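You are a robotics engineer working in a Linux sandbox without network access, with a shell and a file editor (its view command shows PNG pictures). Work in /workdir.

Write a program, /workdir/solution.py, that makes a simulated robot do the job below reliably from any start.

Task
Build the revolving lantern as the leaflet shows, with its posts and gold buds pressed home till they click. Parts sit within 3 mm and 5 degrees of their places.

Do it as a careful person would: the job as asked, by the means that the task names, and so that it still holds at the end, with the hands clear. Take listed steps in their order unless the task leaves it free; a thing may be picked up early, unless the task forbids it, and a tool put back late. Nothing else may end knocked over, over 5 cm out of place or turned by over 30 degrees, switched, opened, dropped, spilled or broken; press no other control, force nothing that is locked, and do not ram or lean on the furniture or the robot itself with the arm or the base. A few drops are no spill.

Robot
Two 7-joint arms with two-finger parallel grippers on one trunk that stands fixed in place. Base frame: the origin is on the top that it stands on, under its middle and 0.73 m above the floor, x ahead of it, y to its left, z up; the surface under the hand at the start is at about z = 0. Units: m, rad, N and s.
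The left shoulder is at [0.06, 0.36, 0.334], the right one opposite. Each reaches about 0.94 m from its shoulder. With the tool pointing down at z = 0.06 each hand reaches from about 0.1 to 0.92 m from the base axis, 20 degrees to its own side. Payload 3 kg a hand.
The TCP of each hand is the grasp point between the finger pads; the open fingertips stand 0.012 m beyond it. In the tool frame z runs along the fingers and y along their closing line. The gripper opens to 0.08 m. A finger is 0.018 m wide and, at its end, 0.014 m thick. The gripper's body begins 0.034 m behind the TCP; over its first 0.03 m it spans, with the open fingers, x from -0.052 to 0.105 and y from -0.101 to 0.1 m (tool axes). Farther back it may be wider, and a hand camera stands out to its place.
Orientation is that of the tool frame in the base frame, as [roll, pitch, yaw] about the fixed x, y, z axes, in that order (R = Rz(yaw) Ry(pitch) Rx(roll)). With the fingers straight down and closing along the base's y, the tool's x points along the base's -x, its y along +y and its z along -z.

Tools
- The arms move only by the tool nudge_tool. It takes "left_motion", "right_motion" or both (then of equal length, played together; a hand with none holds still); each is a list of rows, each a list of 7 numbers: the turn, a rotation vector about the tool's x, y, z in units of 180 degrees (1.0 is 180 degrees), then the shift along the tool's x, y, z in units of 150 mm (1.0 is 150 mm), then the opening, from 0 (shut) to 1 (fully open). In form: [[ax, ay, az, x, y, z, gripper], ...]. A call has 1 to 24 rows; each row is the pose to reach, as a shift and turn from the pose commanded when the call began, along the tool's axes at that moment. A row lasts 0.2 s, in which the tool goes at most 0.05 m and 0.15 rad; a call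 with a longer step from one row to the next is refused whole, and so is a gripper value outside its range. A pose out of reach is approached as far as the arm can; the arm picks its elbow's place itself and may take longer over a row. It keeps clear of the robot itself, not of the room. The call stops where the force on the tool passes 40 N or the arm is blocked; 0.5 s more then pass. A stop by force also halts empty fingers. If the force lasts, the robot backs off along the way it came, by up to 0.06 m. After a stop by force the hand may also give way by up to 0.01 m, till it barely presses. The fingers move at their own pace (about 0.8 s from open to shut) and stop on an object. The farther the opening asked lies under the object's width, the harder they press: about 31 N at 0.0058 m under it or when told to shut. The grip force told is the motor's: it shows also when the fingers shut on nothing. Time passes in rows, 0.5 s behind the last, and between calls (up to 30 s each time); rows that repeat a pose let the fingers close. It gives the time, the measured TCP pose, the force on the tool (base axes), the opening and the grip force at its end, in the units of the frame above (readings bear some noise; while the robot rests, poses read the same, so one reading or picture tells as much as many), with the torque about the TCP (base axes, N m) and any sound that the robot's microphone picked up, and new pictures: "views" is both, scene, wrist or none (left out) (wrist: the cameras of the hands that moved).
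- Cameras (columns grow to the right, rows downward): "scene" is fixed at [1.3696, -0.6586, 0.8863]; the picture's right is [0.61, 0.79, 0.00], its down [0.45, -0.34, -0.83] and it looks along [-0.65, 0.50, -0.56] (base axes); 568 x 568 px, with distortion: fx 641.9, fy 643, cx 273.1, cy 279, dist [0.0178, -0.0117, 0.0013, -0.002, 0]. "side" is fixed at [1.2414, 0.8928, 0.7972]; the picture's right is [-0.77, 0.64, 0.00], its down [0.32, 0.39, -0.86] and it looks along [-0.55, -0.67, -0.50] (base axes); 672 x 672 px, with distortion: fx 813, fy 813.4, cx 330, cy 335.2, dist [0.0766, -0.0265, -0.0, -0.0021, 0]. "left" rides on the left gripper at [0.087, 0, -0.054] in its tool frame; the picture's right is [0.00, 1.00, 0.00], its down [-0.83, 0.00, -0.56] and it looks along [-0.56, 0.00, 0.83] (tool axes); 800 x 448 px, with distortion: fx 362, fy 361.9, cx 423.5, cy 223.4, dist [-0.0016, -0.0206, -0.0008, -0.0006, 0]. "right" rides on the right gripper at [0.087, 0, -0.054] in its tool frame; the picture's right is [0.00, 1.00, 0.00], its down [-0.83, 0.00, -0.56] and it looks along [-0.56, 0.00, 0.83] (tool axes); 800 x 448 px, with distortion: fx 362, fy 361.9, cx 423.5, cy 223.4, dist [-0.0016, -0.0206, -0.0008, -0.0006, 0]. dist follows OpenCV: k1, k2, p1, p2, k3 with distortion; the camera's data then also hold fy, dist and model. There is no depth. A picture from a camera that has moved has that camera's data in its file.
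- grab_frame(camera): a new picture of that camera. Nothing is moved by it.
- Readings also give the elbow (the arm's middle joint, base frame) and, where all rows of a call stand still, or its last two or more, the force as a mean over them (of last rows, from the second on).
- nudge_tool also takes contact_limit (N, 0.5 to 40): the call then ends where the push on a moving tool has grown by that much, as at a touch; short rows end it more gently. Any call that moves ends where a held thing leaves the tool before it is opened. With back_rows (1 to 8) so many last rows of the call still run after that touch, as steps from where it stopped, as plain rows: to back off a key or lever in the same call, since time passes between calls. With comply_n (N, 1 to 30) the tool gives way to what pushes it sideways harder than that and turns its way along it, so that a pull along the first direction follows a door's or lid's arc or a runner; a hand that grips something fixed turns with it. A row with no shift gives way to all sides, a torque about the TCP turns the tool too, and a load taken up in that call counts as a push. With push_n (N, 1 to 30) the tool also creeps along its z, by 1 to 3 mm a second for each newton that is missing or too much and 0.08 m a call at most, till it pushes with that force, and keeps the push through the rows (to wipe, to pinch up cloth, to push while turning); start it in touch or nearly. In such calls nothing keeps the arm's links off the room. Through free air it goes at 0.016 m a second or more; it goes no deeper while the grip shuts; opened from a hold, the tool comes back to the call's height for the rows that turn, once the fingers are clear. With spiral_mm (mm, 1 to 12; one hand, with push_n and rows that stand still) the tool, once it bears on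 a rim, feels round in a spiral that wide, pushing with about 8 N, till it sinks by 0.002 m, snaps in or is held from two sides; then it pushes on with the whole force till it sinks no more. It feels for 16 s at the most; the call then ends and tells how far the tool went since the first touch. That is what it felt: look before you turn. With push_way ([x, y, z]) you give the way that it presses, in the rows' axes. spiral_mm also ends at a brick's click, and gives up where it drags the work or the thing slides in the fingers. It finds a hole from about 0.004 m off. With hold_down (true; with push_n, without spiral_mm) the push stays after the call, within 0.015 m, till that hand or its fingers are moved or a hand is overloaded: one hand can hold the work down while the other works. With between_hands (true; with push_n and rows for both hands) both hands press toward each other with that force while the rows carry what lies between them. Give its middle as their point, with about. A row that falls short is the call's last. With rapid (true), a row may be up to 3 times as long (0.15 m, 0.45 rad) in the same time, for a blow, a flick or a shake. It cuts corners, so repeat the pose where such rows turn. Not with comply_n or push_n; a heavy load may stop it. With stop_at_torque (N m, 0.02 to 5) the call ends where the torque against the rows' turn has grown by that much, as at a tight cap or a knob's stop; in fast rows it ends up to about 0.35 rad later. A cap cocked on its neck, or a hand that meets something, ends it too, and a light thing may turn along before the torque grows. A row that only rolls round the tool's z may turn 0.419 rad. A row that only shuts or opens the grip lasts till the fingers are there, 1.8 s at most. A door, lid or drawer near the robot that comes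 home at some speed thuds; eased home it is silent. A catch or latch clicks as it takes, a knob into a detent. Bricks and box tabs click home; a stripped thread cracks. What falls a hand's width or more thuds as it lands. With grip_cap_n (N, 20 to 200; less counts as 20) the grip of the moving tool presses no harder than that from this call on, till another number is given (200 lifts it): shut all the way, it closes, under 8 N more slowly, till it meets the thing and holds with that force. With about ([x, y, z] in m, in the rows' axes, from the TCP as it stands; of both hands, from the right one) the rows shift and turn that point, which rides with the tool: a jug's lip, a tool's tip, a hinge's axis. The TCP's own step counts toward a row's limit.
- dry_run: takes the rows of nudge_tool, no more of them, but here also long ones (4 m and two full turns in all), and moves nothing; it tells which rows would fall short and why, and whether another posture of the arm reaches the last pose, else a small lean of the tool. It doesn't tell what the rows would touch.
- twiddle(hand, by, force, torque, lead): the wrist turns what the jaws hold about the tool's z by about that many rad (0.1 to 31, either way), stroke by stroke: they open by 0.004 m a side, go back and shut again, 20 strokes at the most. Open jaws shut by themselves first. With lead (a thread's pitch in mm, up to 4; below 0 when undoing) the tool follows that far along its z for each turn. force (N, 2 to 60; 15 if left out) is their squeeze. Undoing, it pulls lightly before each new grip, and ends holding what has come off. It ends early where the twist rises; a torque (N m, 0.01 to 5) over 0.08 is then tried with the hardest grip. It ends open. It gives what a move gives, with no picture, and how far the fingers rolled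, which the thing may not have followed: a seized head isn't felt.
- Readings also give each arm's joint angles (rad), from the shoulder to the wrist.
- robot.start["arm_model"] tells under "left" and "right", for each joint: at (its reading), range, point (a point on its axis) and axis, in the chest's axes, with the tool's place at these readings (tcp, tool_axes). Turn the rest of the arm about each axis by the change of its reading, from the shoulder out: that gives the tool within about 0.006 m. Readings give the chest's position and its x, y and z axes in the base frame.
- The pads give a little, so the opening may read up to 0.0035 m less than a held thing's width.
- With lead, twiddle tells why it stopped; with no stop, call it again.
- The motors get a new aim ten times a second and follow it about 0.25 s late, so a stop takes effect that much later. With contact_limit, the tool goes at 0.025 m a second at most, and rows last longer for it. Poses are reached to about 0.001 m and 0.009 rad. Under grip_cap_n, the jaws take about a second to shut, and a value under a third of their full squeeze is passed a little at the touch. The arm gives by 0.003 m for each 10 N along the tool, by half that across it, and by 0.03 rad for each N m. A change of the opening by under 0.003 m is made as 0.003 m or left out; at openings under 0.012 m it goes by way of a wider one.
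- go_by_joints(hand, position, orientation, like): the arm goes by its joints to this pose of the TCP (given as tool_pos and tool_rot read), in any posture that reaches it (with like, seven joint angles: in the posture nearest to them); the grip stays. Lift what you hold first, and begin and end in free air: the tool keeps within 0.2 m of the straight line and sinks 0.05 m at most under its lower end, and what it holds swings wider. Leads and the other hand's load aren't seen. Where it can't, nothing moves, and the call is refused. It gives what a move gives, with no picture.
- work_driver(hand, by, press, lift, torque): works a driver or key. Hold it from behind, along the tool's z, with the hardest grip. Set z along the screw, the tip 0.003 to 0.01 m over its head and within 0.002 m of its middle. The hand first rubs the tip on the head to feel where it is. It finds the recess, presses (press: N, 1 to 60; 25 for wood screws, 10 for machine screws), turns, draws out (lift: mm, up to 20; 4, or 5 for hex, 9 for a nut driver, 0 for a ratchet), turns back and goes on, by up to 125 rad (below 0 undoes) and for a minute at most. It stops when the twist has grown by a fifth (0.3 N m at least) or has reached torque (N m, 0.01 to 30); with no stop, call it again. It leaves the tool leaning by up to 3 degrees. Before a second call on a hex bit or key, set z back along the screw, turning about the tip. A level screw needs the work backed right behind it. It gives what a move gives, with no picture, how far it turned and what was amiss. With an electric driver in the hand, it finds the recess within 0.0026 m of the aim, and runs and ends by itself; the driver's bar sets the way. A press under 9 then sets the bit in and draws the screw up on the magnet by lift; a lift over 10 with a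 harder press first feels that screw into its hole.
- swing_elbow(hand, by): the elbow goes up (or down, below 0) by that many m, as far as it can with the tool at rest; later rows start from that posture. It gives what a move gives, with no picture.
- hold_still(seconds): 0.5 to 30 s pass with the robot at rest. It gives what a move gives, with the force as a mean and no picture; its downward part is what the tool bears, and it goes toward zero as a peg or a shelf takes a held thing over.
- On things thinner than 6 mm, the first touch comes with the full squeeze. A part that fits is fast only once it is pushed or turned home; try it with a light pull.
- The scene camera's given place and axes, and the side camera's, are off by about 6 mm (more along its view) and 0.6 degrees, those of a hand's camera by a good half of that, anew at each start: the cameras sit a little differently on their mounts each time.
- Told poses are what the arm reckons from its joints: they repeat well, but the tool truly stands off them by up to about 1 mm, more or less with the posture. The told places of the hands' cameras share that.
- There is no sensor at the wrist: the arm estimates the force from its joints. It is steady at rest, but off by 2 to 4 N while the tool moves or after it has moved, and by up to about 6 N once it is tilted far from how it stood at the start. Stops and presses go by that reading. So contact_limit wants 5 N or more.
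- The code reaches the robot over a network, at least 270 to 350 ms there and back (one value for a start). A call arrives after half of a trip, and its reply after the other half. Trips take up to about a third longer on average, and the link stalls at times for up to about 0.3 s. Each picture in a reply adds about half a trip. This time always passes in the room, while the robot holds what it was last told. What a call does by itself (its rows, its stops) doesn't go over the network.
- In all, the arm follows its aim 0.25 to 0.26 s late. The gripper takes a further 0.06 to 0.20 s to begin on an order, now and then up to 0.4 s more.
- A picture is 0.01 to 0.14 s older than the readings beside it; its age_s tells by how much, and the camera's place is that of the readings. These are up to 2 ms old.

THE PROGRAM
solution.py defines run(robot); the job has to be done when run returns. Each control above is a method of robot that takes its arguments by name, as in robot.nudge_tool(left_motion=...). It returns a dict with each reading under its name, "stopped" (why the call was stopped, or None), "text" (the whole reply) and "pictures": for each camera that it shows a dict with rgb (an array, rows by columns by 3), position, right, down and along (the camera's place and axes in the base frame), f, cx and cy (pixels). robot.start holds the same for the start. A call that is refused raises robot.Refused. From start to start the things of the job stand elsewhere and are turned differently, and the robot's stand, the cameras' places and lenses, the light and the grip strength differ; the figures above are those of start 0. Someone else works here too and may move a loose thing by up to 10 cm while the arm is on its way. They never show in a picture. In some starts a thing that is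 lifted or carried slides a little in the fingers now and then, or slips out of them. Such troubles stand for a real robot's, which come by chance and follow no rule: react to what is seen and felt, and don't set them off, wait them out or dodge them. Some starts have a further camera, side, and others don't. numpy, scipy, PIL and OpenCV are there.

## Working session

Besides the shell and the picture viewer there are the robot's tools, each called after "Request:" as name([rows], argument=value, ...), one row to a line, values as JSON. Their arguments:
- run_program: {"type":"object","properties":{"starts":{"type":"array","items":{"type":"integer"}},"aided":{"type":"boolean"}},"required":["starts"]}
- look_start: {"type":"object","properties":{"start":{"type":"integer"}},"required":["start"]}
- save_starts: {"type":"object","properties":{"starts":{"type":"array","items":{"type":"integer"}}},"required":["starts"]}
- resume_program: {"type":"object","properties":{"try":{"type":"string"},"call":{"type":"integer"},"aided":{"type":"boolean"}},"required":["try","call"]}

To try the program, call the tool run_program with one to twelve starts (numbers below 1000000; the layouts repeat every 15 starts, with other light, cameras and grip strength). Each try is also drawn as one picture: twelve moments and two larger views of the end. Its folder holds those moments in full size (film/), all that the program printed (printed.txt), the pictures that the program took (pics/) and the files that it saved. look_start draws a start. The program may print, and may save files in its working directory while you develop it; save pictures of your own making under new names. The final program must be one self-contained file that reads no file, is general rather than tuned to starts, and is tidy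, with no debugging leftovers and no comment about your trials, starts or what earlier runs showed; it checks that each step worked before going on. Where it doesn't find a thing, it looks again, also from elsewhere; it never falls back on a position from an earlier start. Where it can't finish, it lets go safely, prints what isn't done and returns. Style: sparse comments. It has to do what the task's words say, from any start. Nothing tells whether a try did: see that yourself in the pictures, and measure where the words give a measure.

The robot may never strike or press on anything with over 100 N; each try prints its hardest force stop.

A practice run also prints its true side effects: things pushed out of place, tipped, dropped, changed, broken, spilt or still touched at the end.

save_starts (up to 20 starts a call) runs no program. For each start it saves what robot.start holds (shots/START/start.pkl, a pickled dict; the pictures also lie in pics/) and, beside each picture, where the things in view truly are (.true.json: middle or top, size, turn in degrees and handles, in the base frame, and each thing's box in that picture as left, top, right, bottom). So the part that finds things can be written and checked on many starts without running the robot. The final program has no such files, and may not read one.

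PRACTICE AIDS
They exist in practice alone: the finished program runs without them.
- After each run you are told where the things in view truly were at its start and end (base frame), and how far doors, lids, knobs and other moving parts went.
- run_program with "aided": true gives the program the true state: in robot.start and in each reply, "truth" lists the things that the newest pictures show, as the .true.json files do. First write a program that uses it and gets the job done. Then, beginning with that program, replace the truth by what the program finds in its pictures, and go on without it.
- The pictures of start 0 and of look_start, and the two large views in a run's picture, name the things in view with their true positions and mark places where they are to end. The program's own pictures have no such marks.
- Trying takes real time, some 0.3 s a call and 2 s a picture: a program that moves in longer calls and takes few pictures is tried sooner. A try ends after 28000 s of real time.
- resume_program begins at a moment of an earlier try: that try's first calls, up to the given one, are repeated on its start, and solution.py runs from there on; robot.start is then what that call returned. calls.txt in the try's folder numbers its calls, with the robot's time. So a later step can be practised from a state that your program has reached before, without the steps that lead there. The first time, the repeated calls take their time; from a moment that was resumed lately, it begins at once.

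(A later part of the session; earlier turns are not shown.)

View /workdir/dev/a.png

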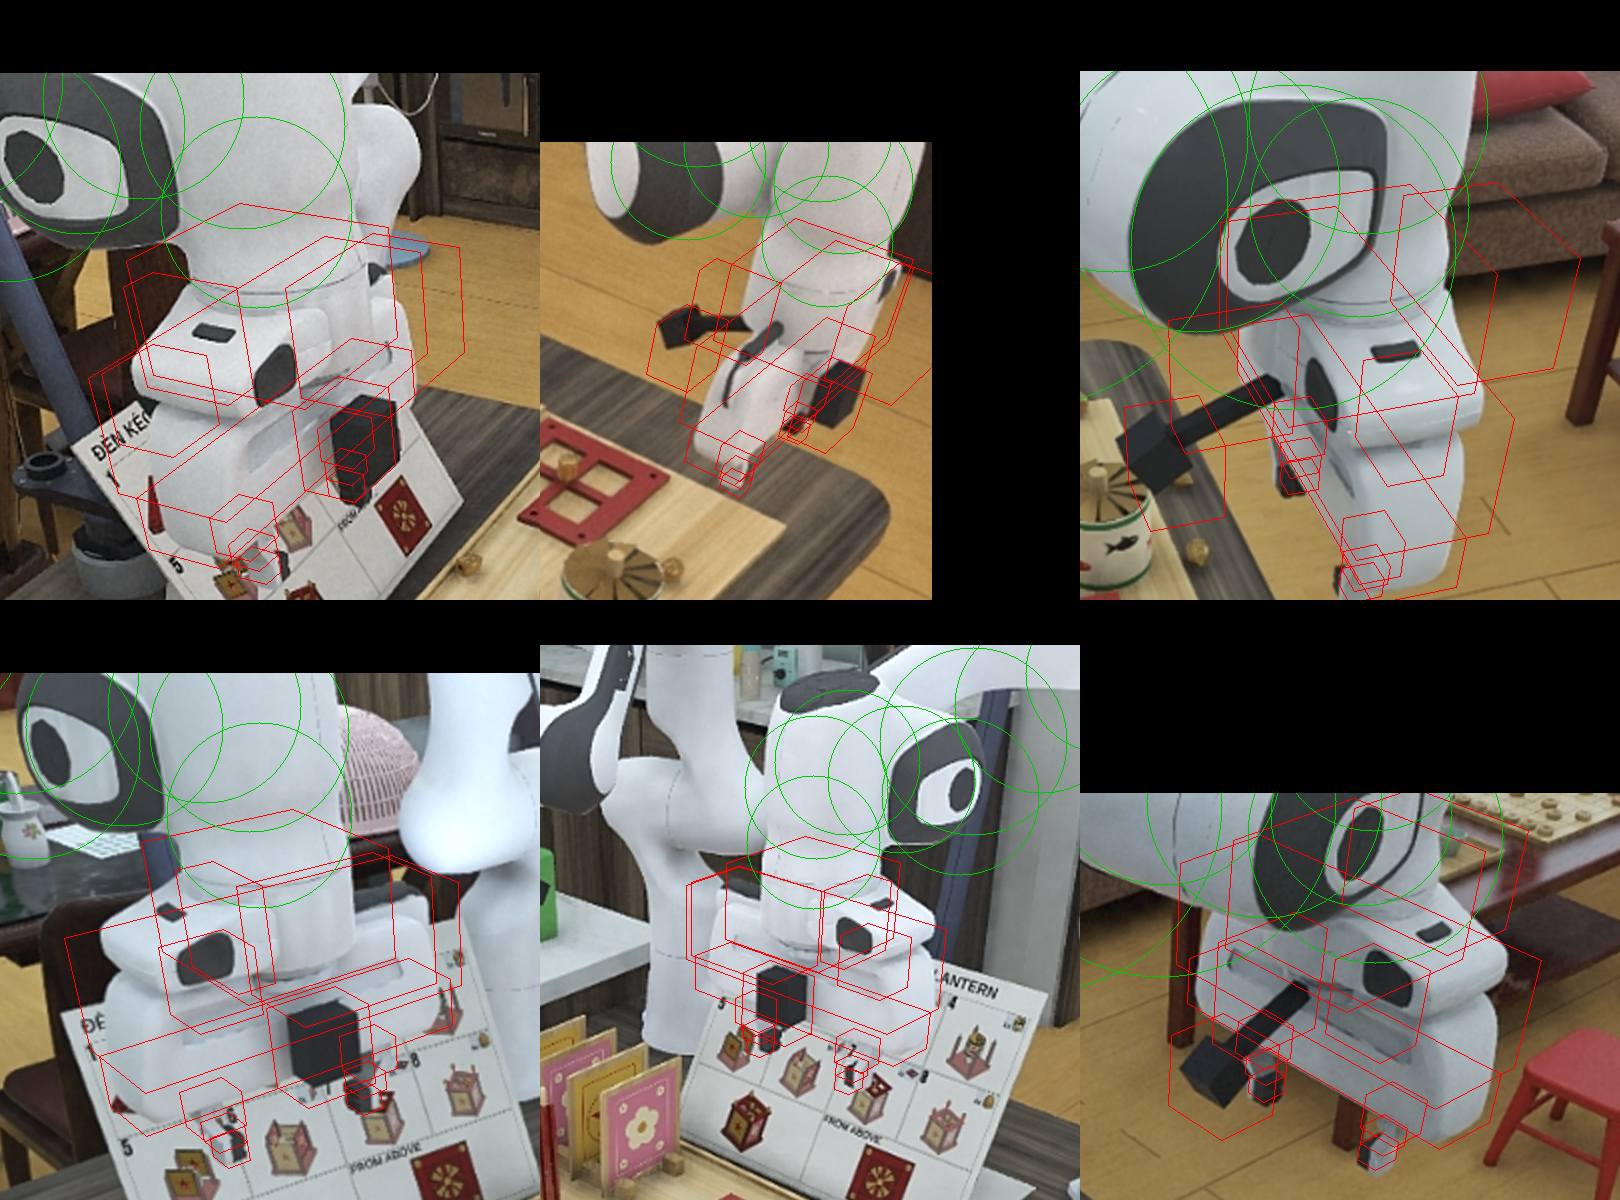

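```bash
cd /workdir && ls -la . dev dev/src runs && cat dev/src/a_core.py dev/src/b_kin.py
```

```text
.:
total 44
drwxr-xr-x  7 agent agent 4096 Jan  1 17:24 .
drwxr-xr-x 22 root  root  4096 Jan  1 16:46 ..
drwxr-xr-x  3 agent agent 4096 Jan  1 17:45 dev
drwxr-xr-x  2 agent agent 4096 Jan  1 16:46 pics
drwxr-xr-x  9 agent agent 4096 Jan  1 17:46 runs
drwxr-xr-x 17 agent agent 4096 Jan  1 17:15 shots
-rw-r--r--  1 agent agent 9046 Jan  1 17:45 solution.py
drwxr-xr-x  3 agent agent 4096 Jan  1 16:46 start0

dev:
total 4600
drwxr-xr-x 3 agent agent    4096 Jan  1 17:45 .
drwxr-xr-x 7 agent agent    4096 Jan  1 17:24 ..
-rw-r--r-- 1 agent agent 2248012 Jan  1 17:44 a.png
-rw-r--r-- 1 agent agent 2382082 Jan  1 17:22 b.png
-rw-r--r-- 1 agent agent     232 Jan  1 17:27 c1_l.npy
-rw-r--r-- 1 agent agent     232 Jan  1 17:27 c1_r.npy
-rw-r--r-- 1 agent agent    2185 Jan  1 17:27 cal0.py
-rw-r--r-- 1 agent agent    1052 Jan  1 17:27 cal1.py
-rw-r--r-- 1 agent agent     700 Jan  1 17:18 e1.py
-rw-r--r-- 1 agent agent    1241 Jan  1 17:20 e2.py
-rw-r--r-- 1 agent agent    2153 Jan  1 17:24 e3.py
-rw-r--r-- 1 agent agent    1354 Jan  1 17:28 e4.py
-rw-r--r-- 1 agent agent    1854 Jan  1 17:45 e5.py
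-rw-r--r-- 1 agent agent    2052 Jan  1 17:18 lib0.py
-rw-r--r-- 1 agent agent    2967 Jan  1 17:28 lib1.py
-rw-r--r-- 1 agent agent     513 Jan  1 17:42 m1.py
-rw-r--r-- 1 agent agent     716 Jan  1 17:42 m2.py
-rw-r--r-- 1 agent agent    1363 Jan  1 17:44 m3.py
-rw-r--r-- 1 agent agent    2144 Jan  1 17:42 meas.py
-rw-r--r-- 1 agent agent     598 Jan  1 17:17 mont.py
drwxr-xr-x 2 agent agent    4096 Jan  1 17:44 src

dev/src:
total 20
drwxr-xr-x 2 agent agent 4096 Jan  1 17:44 .
drwxr-xr-x 3 agent agent 4096 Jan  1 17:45 ..
-rw-r--r-- 1 agent agent 1931 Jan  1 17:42 a_core.py
-rw-r--r-- 1 agent agent 5261 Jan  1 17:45 b_kin.py

runs:
total 36
drwxr-xr-x 9 agent agent 4096 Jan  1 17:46 .
drwxr-xr-x 7 agent agent 4096 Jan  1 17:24 ..
drwxr-xr-x 3 agent agent 4096 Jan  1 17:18 002_start1
drwxr-xr-x 4 agent agent 4096 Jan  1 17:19 003_start1
drwxr-xr-x 4 agent agent 4096 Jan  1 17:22 004_start1
drwxr-xr-x 4 agent agent 4096 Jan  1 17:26 005_start1
drwxr-xr-x 4 agent agent 4096 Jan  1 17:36 006_start1
drwxr-xr-x 4 agent agent 4096 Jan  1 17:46 007_start0
drwxr-xr-x 4 agent agent 4096 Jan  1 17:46 007_start4
"""Builds the revolving lantern: posts, lamp, drum, screens, top frame, buds."""
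import itertools

import cv2
import numpy as np
from scipy import ndimage
from scipy.optimize import least_squares
from scipy.spatial.transform import Rotation

X, Y, Z = np.eye(3)
DEG = np.pi / 180
CORNERS = np.array([[-1, 1], [1, 1], [1, -1], [-1, -1]])


class Trouble(Exception):
    """A step did not work."""


# ---------------------------------------------------------------- geometry

def unit(v):
    v = np.asarray(v, float)
    return v / np.maximum(np.linalg.norm(v, axis=-1, keepdims=True), 1e-12)


def rot(v):
    return cv2.Rodrigues(np.asarray(v, float))[0]


def rotvec(R):
    return Rotation.from_matrix(R[:3, :3]).as_rotvec()


def pose(p=(0, 0, 0), R=None):
    T = np.eye(4)
    T[:3, 3] = p
    if R is not None:
        T[:3, :3] = R[:3, :3]
    return T


def spin(v):
    return pose(R=rot(v))


def upright(p, yaw=0.0):
    return pose(p, rot(Z * yaw))


def pointing(p, axis):
    """A pose at p whose z lies along axis."""
    axis = unit(axis)
    side = np.cross(Z, axis)
    return pose(p, rot(unit(side) * np.arctan2(np.linalg.norm(side), axis[2])))


def inv(T):
    return pose(-T[:3, :3].T @ T[:3, 3], T[:3, :3].T)


def carry(T, points):
    return np.asarray(points, float) @ T[:3, :3].T + T[:3, 3]


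def shifted(T, d):
    return pose(T[:3, 3] + d, T)


def at(T):
    return T[:3, 3]


def yaw_of(T):
    return np.arctan2(T[1, 0], T[0, 0])


def tilt_of(T):
    return np.arccos(np.clip(T[2, 2], -1, 1))


def gap(a, b):
    return np.linalg.norm(np.asarray(a)[:2] - np.asarray(b)[:2])


def wrap(angle, period=2 * np.pi):
    return (angle + period / 2) % period - period / 2


def hand_pose(p, yaw=0.0, pitch=0.0, roll=0.0):
    """Fingers down; at yaw 0 the camera is on the robot's side, and pitch raises it."""
    return pose(p, rot(Z * yaw) @ rot(Y * pitch) @ rot(X * roll) @ np.diag([-1.0, 1, -1]))


# ---------------------------------------------------------------- arm model

def box(x, y, z):
    """Centre and half sizes from three ranges in mm; a single number means plus and minus."""
    spans = np.array([(-r, r) if np.isscalar(r) else r for r in (x, y, z)]) / 1000
    return np.array([spans.mean(1), (spans[:, 1] - spans[:, 0]) / 2])


def box_corners(boxes):
    signs = np.array(list(itertools.product((-1, 1), repeat=3)))
    return (boxes[:, None, 0] + boxes[:, None, 1] * signs).reshape(-1, 3)


def box_distance(boxes, points):
    if not len(points):
        return np.inf
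    d = np.abs(points[:, None] - boxes[:, 0]) - boxes[:, 1]
    return (np.linalg.norm(np.maximum(d, 0), axis=2) + np.minimum(d.max(2), 0)).min()


HAND_BOXES = np.array([
    box(21, 102, (-64, -34)), box(32, 102, (-126, -64)),
    box((-52, -20), 22, (-86, -36)), box((70, 106), 18, (-80, -36)), box((30, 85), 10, (-110, -65)),
    box(46, 46, (-165, -100)), box(42, 92, (-160, -110))])


def finger_boxes(opening):
    w = opening * 500
    return np.array([box(half, sorted((s * w, s * (w + thick))), z) for s in (-1, 1)
                     for half, thick, z in ((9, 14, (0, 12)), (9, 18, (-12, 0)), (11, 26, (-34, -12)))])


class Kinematics:
    """Forward and inverse kinematics of one arm, for many postures at once."""

    def __init__(self, model, chest):
        self.ref = np.array(model['at'])
        self.low, self.high = np.array(model['range']).T
        self.points = carry(chest, model['point'])
        self.axes = unit(model['axis']) @ chest[:3, :3].T
        self.tool = chest @ pose(model['tcp'], Rotation.from_matrix(np.array(model['tool_axes']).T).as_matrix())
        self.cross = np.array([np.cross(np.eye(3), a) for a in self.axes])

    def forward(self, q):
        """Tool poses, joint points and joint axes."""
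        q = np.atleast_2d(q) - self.ref
        T = np.tile(np.eye(4), (len(q), 1, 1))
        points, axes = [], []
        for p, a, K, angle in zip(self.points, self.axes, self.cross, q.T[:, :, None, None]):
            points.append(T[:, :3, :3] @ p + T[:, :3, 3])
            axes.append(T[:, :3, :3] @ a)
            R = np.eye(3) + np.sin(angle) * K + (1 - np.cos(angle)) * (K @ K)
            T[:, :3, 3] = points[-1] - T[:, :3, :3] @ R @ p
            T[:, :3, :3] = T[:, :3, :3] @ R
        return T @ self.tool, np.stack(points, 1), np.stack(axes, 1)

    def strain(self, q):
        """Cost of a posture and its gradient: elbow up, wrist straight, away from the limits."""
        weight = np.array([0.0, 0.0, 0.5, 0.0, 0.05, 0.0, 0.02])
        off = q - (self.low + self.high) / 2
        over = np.sign(off) * np.maximum(np.abs(off) - (self.high - self.low) / 2 + 0.6, 0)
        return (weight * off ** 2 + 4 * over ** 2).sum(-1), 2 * weight * off + 8 * over

    def inverse(self, targets, seeds, relax=True, rounds=40):
        """Postures for the targets, and whether each one got there well inside the limits."""
        q = np.array(seeds, float)
        for k in range(rounds + 1):
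            T, points, axes = self.forward(q)
            turn = Rotation.from_matrix(targets[:, :3, :3] @ T[:, :3, :3].transpose(0, 2, 1)).as_rotvec()
            error = np.c_[targets[:, :3, 3] - T[:, :3, 3], 0.3 * turn]
            if k == rounds:
                break
            J = np.concatenate([np.cross(axes, T[:, None, :3, 3] - points), 0.3 * axes], 2)
            solve = J @ np.linalg.inv(J.transpose(0, 2, 1) @ J + 2e-4 * np.eye(6))
            drift = -0.25 * self.strain(q)[1] * (relax and k < rounds - 6)
            step = drift + np.einsum('nij,nj->ni', solve, error - np.einsum('nij,ni->nj', J, drift))
            step /= np.maximum(np.abs(step).max(1, keepdims=True) / 0.4, 1)
            q = np.clip(q + step, self.low + 0.05, self.high - 0.05)
        inside = (np.minimum(q - self.low, self.high - q) > 0.16).all(1) & (q[:, 3] > 0.6)
        return q, inside & (np.linalg.norm(error, axis=1) < 5e-4)

    def postures(self, target, near):
        """Postures that reach a pose, the best first."""
        wrists = [(0.0, -2.4), (0.0, -0.8), (0.0, 0.8), (1.4, -2.0), (-1.4, -2.0), (1.4, 0.4), (-1.4, 0.4)]
        reach = at(target) - self.points[0]
        swing = np.arctan2(reach[1], reach[0]) * np.sign(self.axes[0, 2])
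        seeds = [near] + [[swing, 0.2, 0.0, 2.1, roll, 1.0, twist] for roll, twist in wrists]
        q, good = self.inverse(np.tile(target, (len(seeds), 1, 1)), seeds)
        q = q[good & (np.abs(q[:, 2]) < 1.3) & (np.abs(q[:, 0] - swing) < 1.4)]
        q = q[np.argsort(self.strain(q)[0] + 0.03 * ((q - near) ** 2).sum(1))]
        return [p for k, p in enumerate(q) if all(np.abs(p - other).max() > 0.3 for other in q[:k])]

    def balls(self, q):
        """Balls round the wrist and forearm: centres (n, k, 3) and radii (k)."""
        T, points, axes = self.forward(q)
        elbow, wrist, along = points[:, 3], points[:, 5], T[:, :3, 2]
        centres = [T[:, :3, 3] - d * along for d in (0.175, 0.215)]
        centres += [wrist + s * axes[:, 5] for s in (-0.075, 0.0, 0.075)]
        centres += [wrist + s * (elbow - wrist) for s in (0.2, 0.4, 0.6, 0.8, 1.0)]
        return np.stack(centres, 1), np.array([52, 55, 62, 60, 62, 80, 78, 75, 75, 85]) / 1000
```

```bash
cd /workdir && cat dev/e5.py dev/lib1.py dev/cal1.py dev/mont.py dev/meas.py
```

```text
import pickle
def run(robot):
    st=robot.start; chest=pose(st['chest position'],np.array(st['chest axes']).T)
    K={s:Kinematics(st['arm_model'][s],chest) for s in ('left','right')}
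    out=[]; last=[st]
    CAM=np.array([0.087,0,-0.054])
    def go(s,T):
        q=K[s].postures(T,np.array(last[0][s+'_joint angles']))[0]
        last[0]=robot.go_by_joints(hand=s,position=at(T).tolist(),orientation=Rotation.from_matrix(T[:3,:3]).as_euler('xyz').tolist(),like=q.tolist())
    def shot(s,T,tag):
        go(s,T); a=last[0]
        b=last[0]=robot.nudge_tool(**{s+'_motion':[[0,0,0,0,0,0,1]]},views='wrist')
        out.append(dict(side=s,tag=tag,cmd=T,pic=b['pictures'][s],pos0=a[s+'_tool_pos'],rot0=a[s+'_tool_rot'],pos=b[s+'_tool_pos'],rot=b[s+'_tool_rot'],q=b[s+'_joint angles'],clock=b['clock']))
    def aim(tgt,z,yaw,pitch,roll):
        R=hand_pose((0,0,0),yaw*DEG,pitch*DEG,roll*DEG)[:3,:3]
        a=R@np.array([-0.5,0,0.866]); off=R@CAM
        return pose(np.array(tgt)-(z+off[2]-tgt[2])/-a[2]*a-off,R)
    b=[t for t in st['truth'] if t['name']=='pink screen'][0]['centre']; by=max(t['centre'][1] for t in st['truth'] if t['name']=='pink screen')+0.207
    b=[0.475,by,0.04]
    go('left',hand_pose([0.42,0.5,0.38]))
    for s,g in (('right',1),('left',-1)):
        for y in (-0.46,-0.26,-0.06): shot(s,hand_pose([0.51,g*y+0.04*(g<0),0.33],0,30*DEG),'survey')
        for z,yaw,pitch,roll in [(.26,0,5,0),(.26,45,10,20),(.25,90,30,-10),(.26,135,10,-20),(.25,180,25,0)]:
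            shot(s,aim(b,z,g*yaw,pitch,g*roll),'cal')
        for y in (-0.2,-0.42): shot(s,hand_pose([0.41,g*y+0.08*(g<0),0.31],g*np.pi,25*DEG),'back')
        go(s,hand_pose([0.42,-g*0.48,0.38]))
    st2={k:v for k,v in st.items() if k!='pictures'}; st2['pictures']={s:st['pictures'][s] for s in ('left','right')}
    pickle.dump((st2,out),open('survey.pkl','wb'))
import numpy as np, cv2, pickle, time
from scipy.spatial.transform import Rotation as Rot
np.set_printoptions(precision=4,suppress=True,linewidth=200)
def rv(v): return Rot.from_rotvec(np.asarray(v,float)).as_matrix()
def logR(R): return Rot.from_matrix(R).as_rotvec()
DOWN=np.diag([-1.,1,-1])
def ori(yaw=0,pitch=0,roll=0):
    return rv([0,0,np.radians(yaw)])@rv([0,np.radians(pitch),0])@rv([np.radians(roll),0,0])@DOWN
class H:
    def __init__(s,robot,side):
        s.r=robot; s.side=side; s.st=robot.start; s.g=1 if robot.start[side+'_grip_force']<5 and robot.start[side+'_opening']>.075 else 0; s.cmd=s.pose()
    def pose(s):
        return np.array(s.st[s.side+'_tool_pos']),Rot.from_euler('xyz',s.st[s.side+'_tool_rot']).as_matrix()
    def get(s,k): return s.st[s.side+'_'+k]
    def move(s,p=None,R=None,g=None,step=0.04,astep=0.14,extra=0,**kw):
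        p0,R0=s.cmd
        p=p0 if p is None else np.array(p,float); R=R0 if R is None else R
        if g is not None: s.g=g
        d=R0.T@(p-p0); w=logR(R0.T@R)
        n=max(1,int(np.ceil(max(np.linalg.norm(d)/step,np.linalg.norm(w)/astep))))
        if n+extra>24:
            s.move(p0+(p-p0)/2,R0@rv(w/2),step=step,astep=astep,**kw)
            return s.move(p,R,step=step,astep=astep,extra=extra,**kw)
        rows=[list(w*k/n/np.pi)+list(d*k/n/0.15)+[s.g] for k in list(range(1,n+1))+[n]*extra]
        s.st=s.r.nudge_tool(**{s.side+'_motion':[[float(x) for x in r] for r in rows]},**kw)
        s.cmd=(p,R)
        if s.st['stopped'] or 'push_n' in kw or 'comply_n' in kw: s.cmd=s.pose()
        return s.st
    def jump(s,p,R,like=None):
        kw={} if like is None else dict(like=[float(x) for x in like])
        s.st=s.r.go_by_joints(hand=s.side,position=[float(x) for x in p],orientation=[float(x) for x in Rot.from_matrix(R).as_euler('xyz')],**kw); s.cmd=(np.array(p,float),R)
    def rel(s,d,**kw):
        return s.move(s.cmd[0]+np.array(d),**kw)
    def show(s,tag=''):
        p,R=s.pose()
        ex=[l for l in s.st['text'].split('\n') if not l.startswith(('clock','left_','right_','chest','left joints','right joints'))]
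        print(tag,s.side[0],'t',s.st['clock'],(p*1000).round(1),'err',((p-s.cmd[0])*1000).round(1),np.degrees(logR(R@s.cmd[1].T)).round(2),'F',s.get('wrist_force'),'M',s.get('moment'),'op',s.get('opening'),s.get('grip_force'),*ex)
    def truth(s,name,near=None):
        o=s.r.grab_frame(camera='side')
        for t in o.get('truth',[]) if not isinstance(o.get('truth'),dict) else o['truth'].get('things',[]):
            if name in t['name'] and (near is None or np.linalg.norm(np.array(t['centre'][:2])-near[:2])<.04): print('   T',t['name'],t['centre'],t['yaw'],t['tilt'],t['foot_top_z'])
    def pic(s,name):
        o=s.r.grab_frame(camera=s.side)
        pic=o['pictures'][s.side]; pic['tool']=s.pose(); pic['truth']=o.get('truth')
        pickle.dump(pic,open(name+'.pkl','wb'))
        cv2.imwrite(name+'.png',pic['rgb'][:,:,::-1])
        return pic
from cal0 import *
M=np.array([[0,-0.8267,-0.5627],[1,0,0],[0,-0.5627,0.8267]]);M=Rot.from_matrix(M).as_matrix()
for s in 'rl':
    P=[pickle.load(open(f,'rb')) for f in sorted(glob.glob('runs/005_start1/cal_%s*.pkl'%s))]
    b0=np.array([.475,.055,.036,0,0,0]); obs=[]
    for i,p in enumerate(P):
        t,R=camRT(p); tp,tR=p['tool']
        print(((tR.T@(t-tp))*1000).round(1),np.degrees(logR(tR.T@R@M.T)).round(2),' world',((t-tp-tR@[.087,0,-.0535])*1000).round(1),np.degrees(logR(R@M.T@tR.T)).round(2))
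        for k,u in enumerate(proj(p,holes(b0))):
            m=meas(p,u)
            if m is not None: obs.append((i,k,m))
        p['position']=tp+tR@[.087,0,-.0535]; p['right'],p['down'],p['along']=(tR@M).T
    def res(x):
        return np.concatenate([proj(P[i],holes(x[6:12],x[12])[k],x[:6])[0]-m for i,k,m in obs])
    o=least_squares(res,np.r_[np.zeros(6),b0,0.068],loss='soft_l1',f_scale=0.5,x_scale=1e-3)
    print(s,len(obs),'cam',o.x[:3]*1000,np.degrees(o.x[3:6]),'base',o.x[6:9]*1000,np.degrees(o.x[9:12]),o.x[12], res(o.x).std())
import cv2,numpy as np,sys
def mont(files,cols,size=None):
    ims=[cv2.imread(f) if isinstance(f,str) else f for f in files]
    if size: ims=[cv2.resize(i,size,interpolation=cv2.INTER_AREA if i.shape[1]>size[0] else cv2.INTER_CUBIC) for i in ims]
    h=max(i.shape[0] for i in ims);w=max(i.shape[1] for i in ims)
    rows=(len(ims)+cols-1)//cols
    o=np.zeros((rows*h,cols*w,3),np.uint8)
    for k,i in enumerate(ims):
        o[k//cols*h:k//cols*h+i.shape[0],k%cols*w:k%cols*w+i.shape[1]]=i
    return o
if __name__=='__main__':
    cv2.imwrite(sys.argv[1],mont(sys.argv[3:],int(sys.argv[2])))
import sys,pickle,glob; sys.path.insert(0,'dev'); sys.path.insert(0,'dev/src')
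from a_core import *
from mont import mont
np.set_printoptions(precision=4,suppress=True,linewidth=200)
M=Rotation.from_matrix(np.array([[0,-0.8267,-0.5627],[1,0,0],[0,-0.5627,0.8267]])).as_matrix()
MT={'r':pose([.087,0,-.0535],M)@pose(np.array([-0.9104,-2.6842,-2.0789])/1e3,rot(np.array([-0.2872,0.2086,-0.257])*DEG)),
    'l':pose([.087,0,-.0535],M)@pose(np.array([-3.2089,-1.8586,9.9175])/1e3,rot(np.array([0.1751,0.2428,0.1553])*DEG))}
def load(f,s):
    p=pickle.load(open('runs/'+f+'.pkl','rb')); p['T']=pose(*p['tool'])@MT[s]; return p
def proj(p,P):
    Yc=carry(inv(p['T']),P); x=Yc[...,0]/Yc[...,2];y=Yc[...,1]/Yc[...,2]; k1,k2,p1,p2,k3=p['dist'];r=x*x+y*y
    d=1+r*(k1+r*(k2+r*k3))
    return np.stack([p['f']*(x*d+2*p1*x*y+p2*(r+2*x*x))+p['cx'],p['fy']*(y*d+p1*(r+2*y*y)+2*p2*x*y)+p['cy']],-1)
def rect(p,o,u,v,ur,vr,s=8,tick=5):
    a=np.arange(ur[0],ur[1],1/s);b=np.arange(vr[1],vr[0],-1/s)
    P=np.array(o)+(a[None,:,None]*np.array(u)+b[:,None,None]*np.array(v))/1000
    uv=proj(p,P).astype(np.float32); im=cv2.remap(p['rgb'][:,:,::-1].copy(),uv[...,0],uv[...,1],cv2.INTER_CUBIC)
    ov=im.copy()
    for t in range(int(np.ceil(ur[0]/tick))*tick,int(ur[1]),tick):
        x=int(round((t-ur[0])*s)); cv2.line(ov,(x,0),(x,im.shape[0]),(255,255,0),1)
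        if t%(2*tick)==0: cv2.putText(im,str(t),(x-8,12),0,0.4,(255,0,0),1);cv2.putText(ov,str(t),(x-8,12),0,0.4,(255,0,0),1)
    for t in range(int(np.ceil(vr[0]/tick))*tick,int(vr[1]),tick):
        y=int(round((vr[1]-t)*s)); cv2.line(ov,(0,y),(im.shape[1],y),(255,255,0),1)
        if t%(2*tick)==0: cv2.putText(im,str(t),(0,y+4),0,0.4,(255,0,0),1);cv2.putText(ov,str(t),(0,y+4),0,0.4,(255,0,0),1)
    return cv2.addWeighted(im,.75,ov,.25,0)
def side(p,o,axis,ur,vr,s=8):
    w=unit(np.cross(axis,at(p['T'])-o)); return rect(p,o,w,axis,ur,vr,s)
def hcat(ims):
    h=max(i.shape[0] for i in ims); return np.hstack([np.pad(i,((0,h-i.shape[0]),(0,4),(0,0))) for i in ims])
def vcat(ims):
    w=max(i.shape[1] for i in ims); return np.vstack([np.pad(i,((0,4),(0,w-i.shape[1]),(0,0))) for i in ims])
```

```bash
cd /workdir && ls start0/pics runs/003_start1 runs/004_start1 && python3 dev/mont.py dev/a.png 2 start0/pics/000_scene.png start0/pics/000_side.png start0/pics/000_left.png start0/pics/000_right.png && cat shots/0/pics/*scene.true.json | head -c 5000
```

```text
runs/003_start1:
calls.txt
film
film.png
leaf0.pkl
leaf0.png
leafa0.pkl
leafa0.png
leafa1.pkl
leafa1.png
leafa2.pkl
leafa2.png
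leafb0.pkl
leafb0.png
leafb1.pkl
leafb1.png
pics
printed.txt
solution.py

runs/004_start1:
base0.pkl
base0.png
base1.pkl
base1.png
bud0.pkl
bud0.png
bud1.pkl
bud1.png
bud2.pkl
bud2.png
calls.txt
drum0.pkl
drum0.png
drum1.pkl
drum1.png
film
film.png
frame0.pkl
frame0.png
lamp0.pkl
lamp0.png
pics
post0.pkl
post0.png
post1.pkl
post1.png
post2.pkl
post2.png
printed.txt
scr0.pkl
scr0.png
scr1.pkl
scr1.png
solution.py

start0/pics:
000_left.json
000_left.png
000_right.json
000_right.png
000_scene.json
000_scene.png
000_side.json
000_side.png
{"time_s": 0.0, "things": [{"name": "pivot lamp", "centre": [0.437, -0.207, 0.068], "size": [0.036, 0.036, 0.112], "yaw": 63.0, "tilt": 0, "foot_top_z": [0.012, 0.124], "box": [166, 304, 176, 352]}, {"name": "fish drum", "centre": [0.659, 0.014, 0.061], "size": [0.092, 0.092, 0.105], "yaw": 60.0, "tilt": 12, "foot_top_z": [-0.003, 0.125], "box": [301, 316, 355, 379]}, {"name": "yellow screen", "centre": [0.41, -0.417, 0.086], "size": [0.127, 0.004, 0.14], "yaw": -180.0, "tilt": 2, "foot_top_z": [0.016, 0.156], "box": [49, 307, 87, 400]}, {"name": "yellow screen", "centre": [0.41, -0.307, 0.086], "size": [0.127, 0.004, 0.14], "yaw": -180.0, "tilt": 2, "foot_top_z": [0.016, 0.156], "box": [104, 287, 141, 376]}, {"name": "pink screen", "centre": [0.41, -0.362, 0.086], "size": [0.127, 0.004, 0.14], "yaw": -180.0, "tilt": 2, "foot_top_z": [0.016, 0.156], "box": [77, 297, 115, 388]}, {"name": "pink screen", "centre": [0.41, -0.252, 0.086], "size": [0.127, 0.004, 0.14], "yaw": -180.0, "tilt": 2, "foot_top_z": [0.016, 0.156], "box": [129, 277, 166, 365]}, {"name": "lantern top frame", "centre": [0.517, 0.361, 0.029], "size": [0.164, 0.164, 0.034], "yaw": -104.0, "tilt": 0, "foot_top_z": [0.012, 0.046], "box": [351, 249, 445, 301]}, {"name": "lantern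 post", "centre": [0.55, -0.42, 0.102], "size": [0.016, 0.016, 0.176], "yaw": 90.0, "tilt": 0, "foot_top_z": [0.014, 0.19], "box": [84, 350, 109, 425]}, {"name": "lantern post", "centre": [0.55, -0.365, 0.102], "size": [0.016, 0.016, 0.176], "yaw": 90.0, "tilt": 0, "foot_top_z": [0.014, 0.19], "box": [114, 337, 137, 411]}, {"name": "lantern post", "centre": [0.55, -0.31, 0.102], "size": [0.016, 0.016, 0.176], "yaw": 90.0, "tilt": 0, "foot_top_z": [0.014, 0.19], "box": [144, 326, 163, 398]}, {"name": "lantern post", "centre": [0.55, -0.255, 0.102], "size": [0.016, 0.016, 0.176], "yaw": 90.0, "tilt": 0, "foot_top_z": [0.014, 0.19], "box": [171, 314, 189, 386]}, {"name": "gold bud", "centre": [0.472, 0.082, 0.023], "size": [0.022, 0.022, 0.03], "yaw": -91.0, "tilt": 90, "foot_top_z": [0.009, 0.036], "box": [289, 296, 301, 307]}, {"name": "gold bud", "centre": [0.51, 0.152, 0.023], "size": [0.022, 0.022, 0.03], "yaw": -105.0, "tilt": 90, "foot_top_z": [0.009, 0.036], "box": [324, 292, 335, 304]}, {"name": "gold bud", "centre": [0.425, 0.111, 0.023], "size": [0.022, 0.022, 0.03], "yaw": 107.0, "tilt": 90, "foot_top_z": [0.009, 0.036], "box": [286, 282, 299, 292]}, {"name": "gold bud", "centre": [0.651, 0.223, 0.011], "size": [0.022, 0.022, 0.03], "yaw": -154.0, "tilt": 90, "foot_top_z": [-0.003, 0.024], "box": [390, 319, 401, 331]}, {"name": "lime", "centre": [0.42, -0.73, 0.111], "size": [0.04, 0.04, 0.041], "yaw": 100.0, "tilt": 0, "foot_top_z": [0.09, 0.131]}]}
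```

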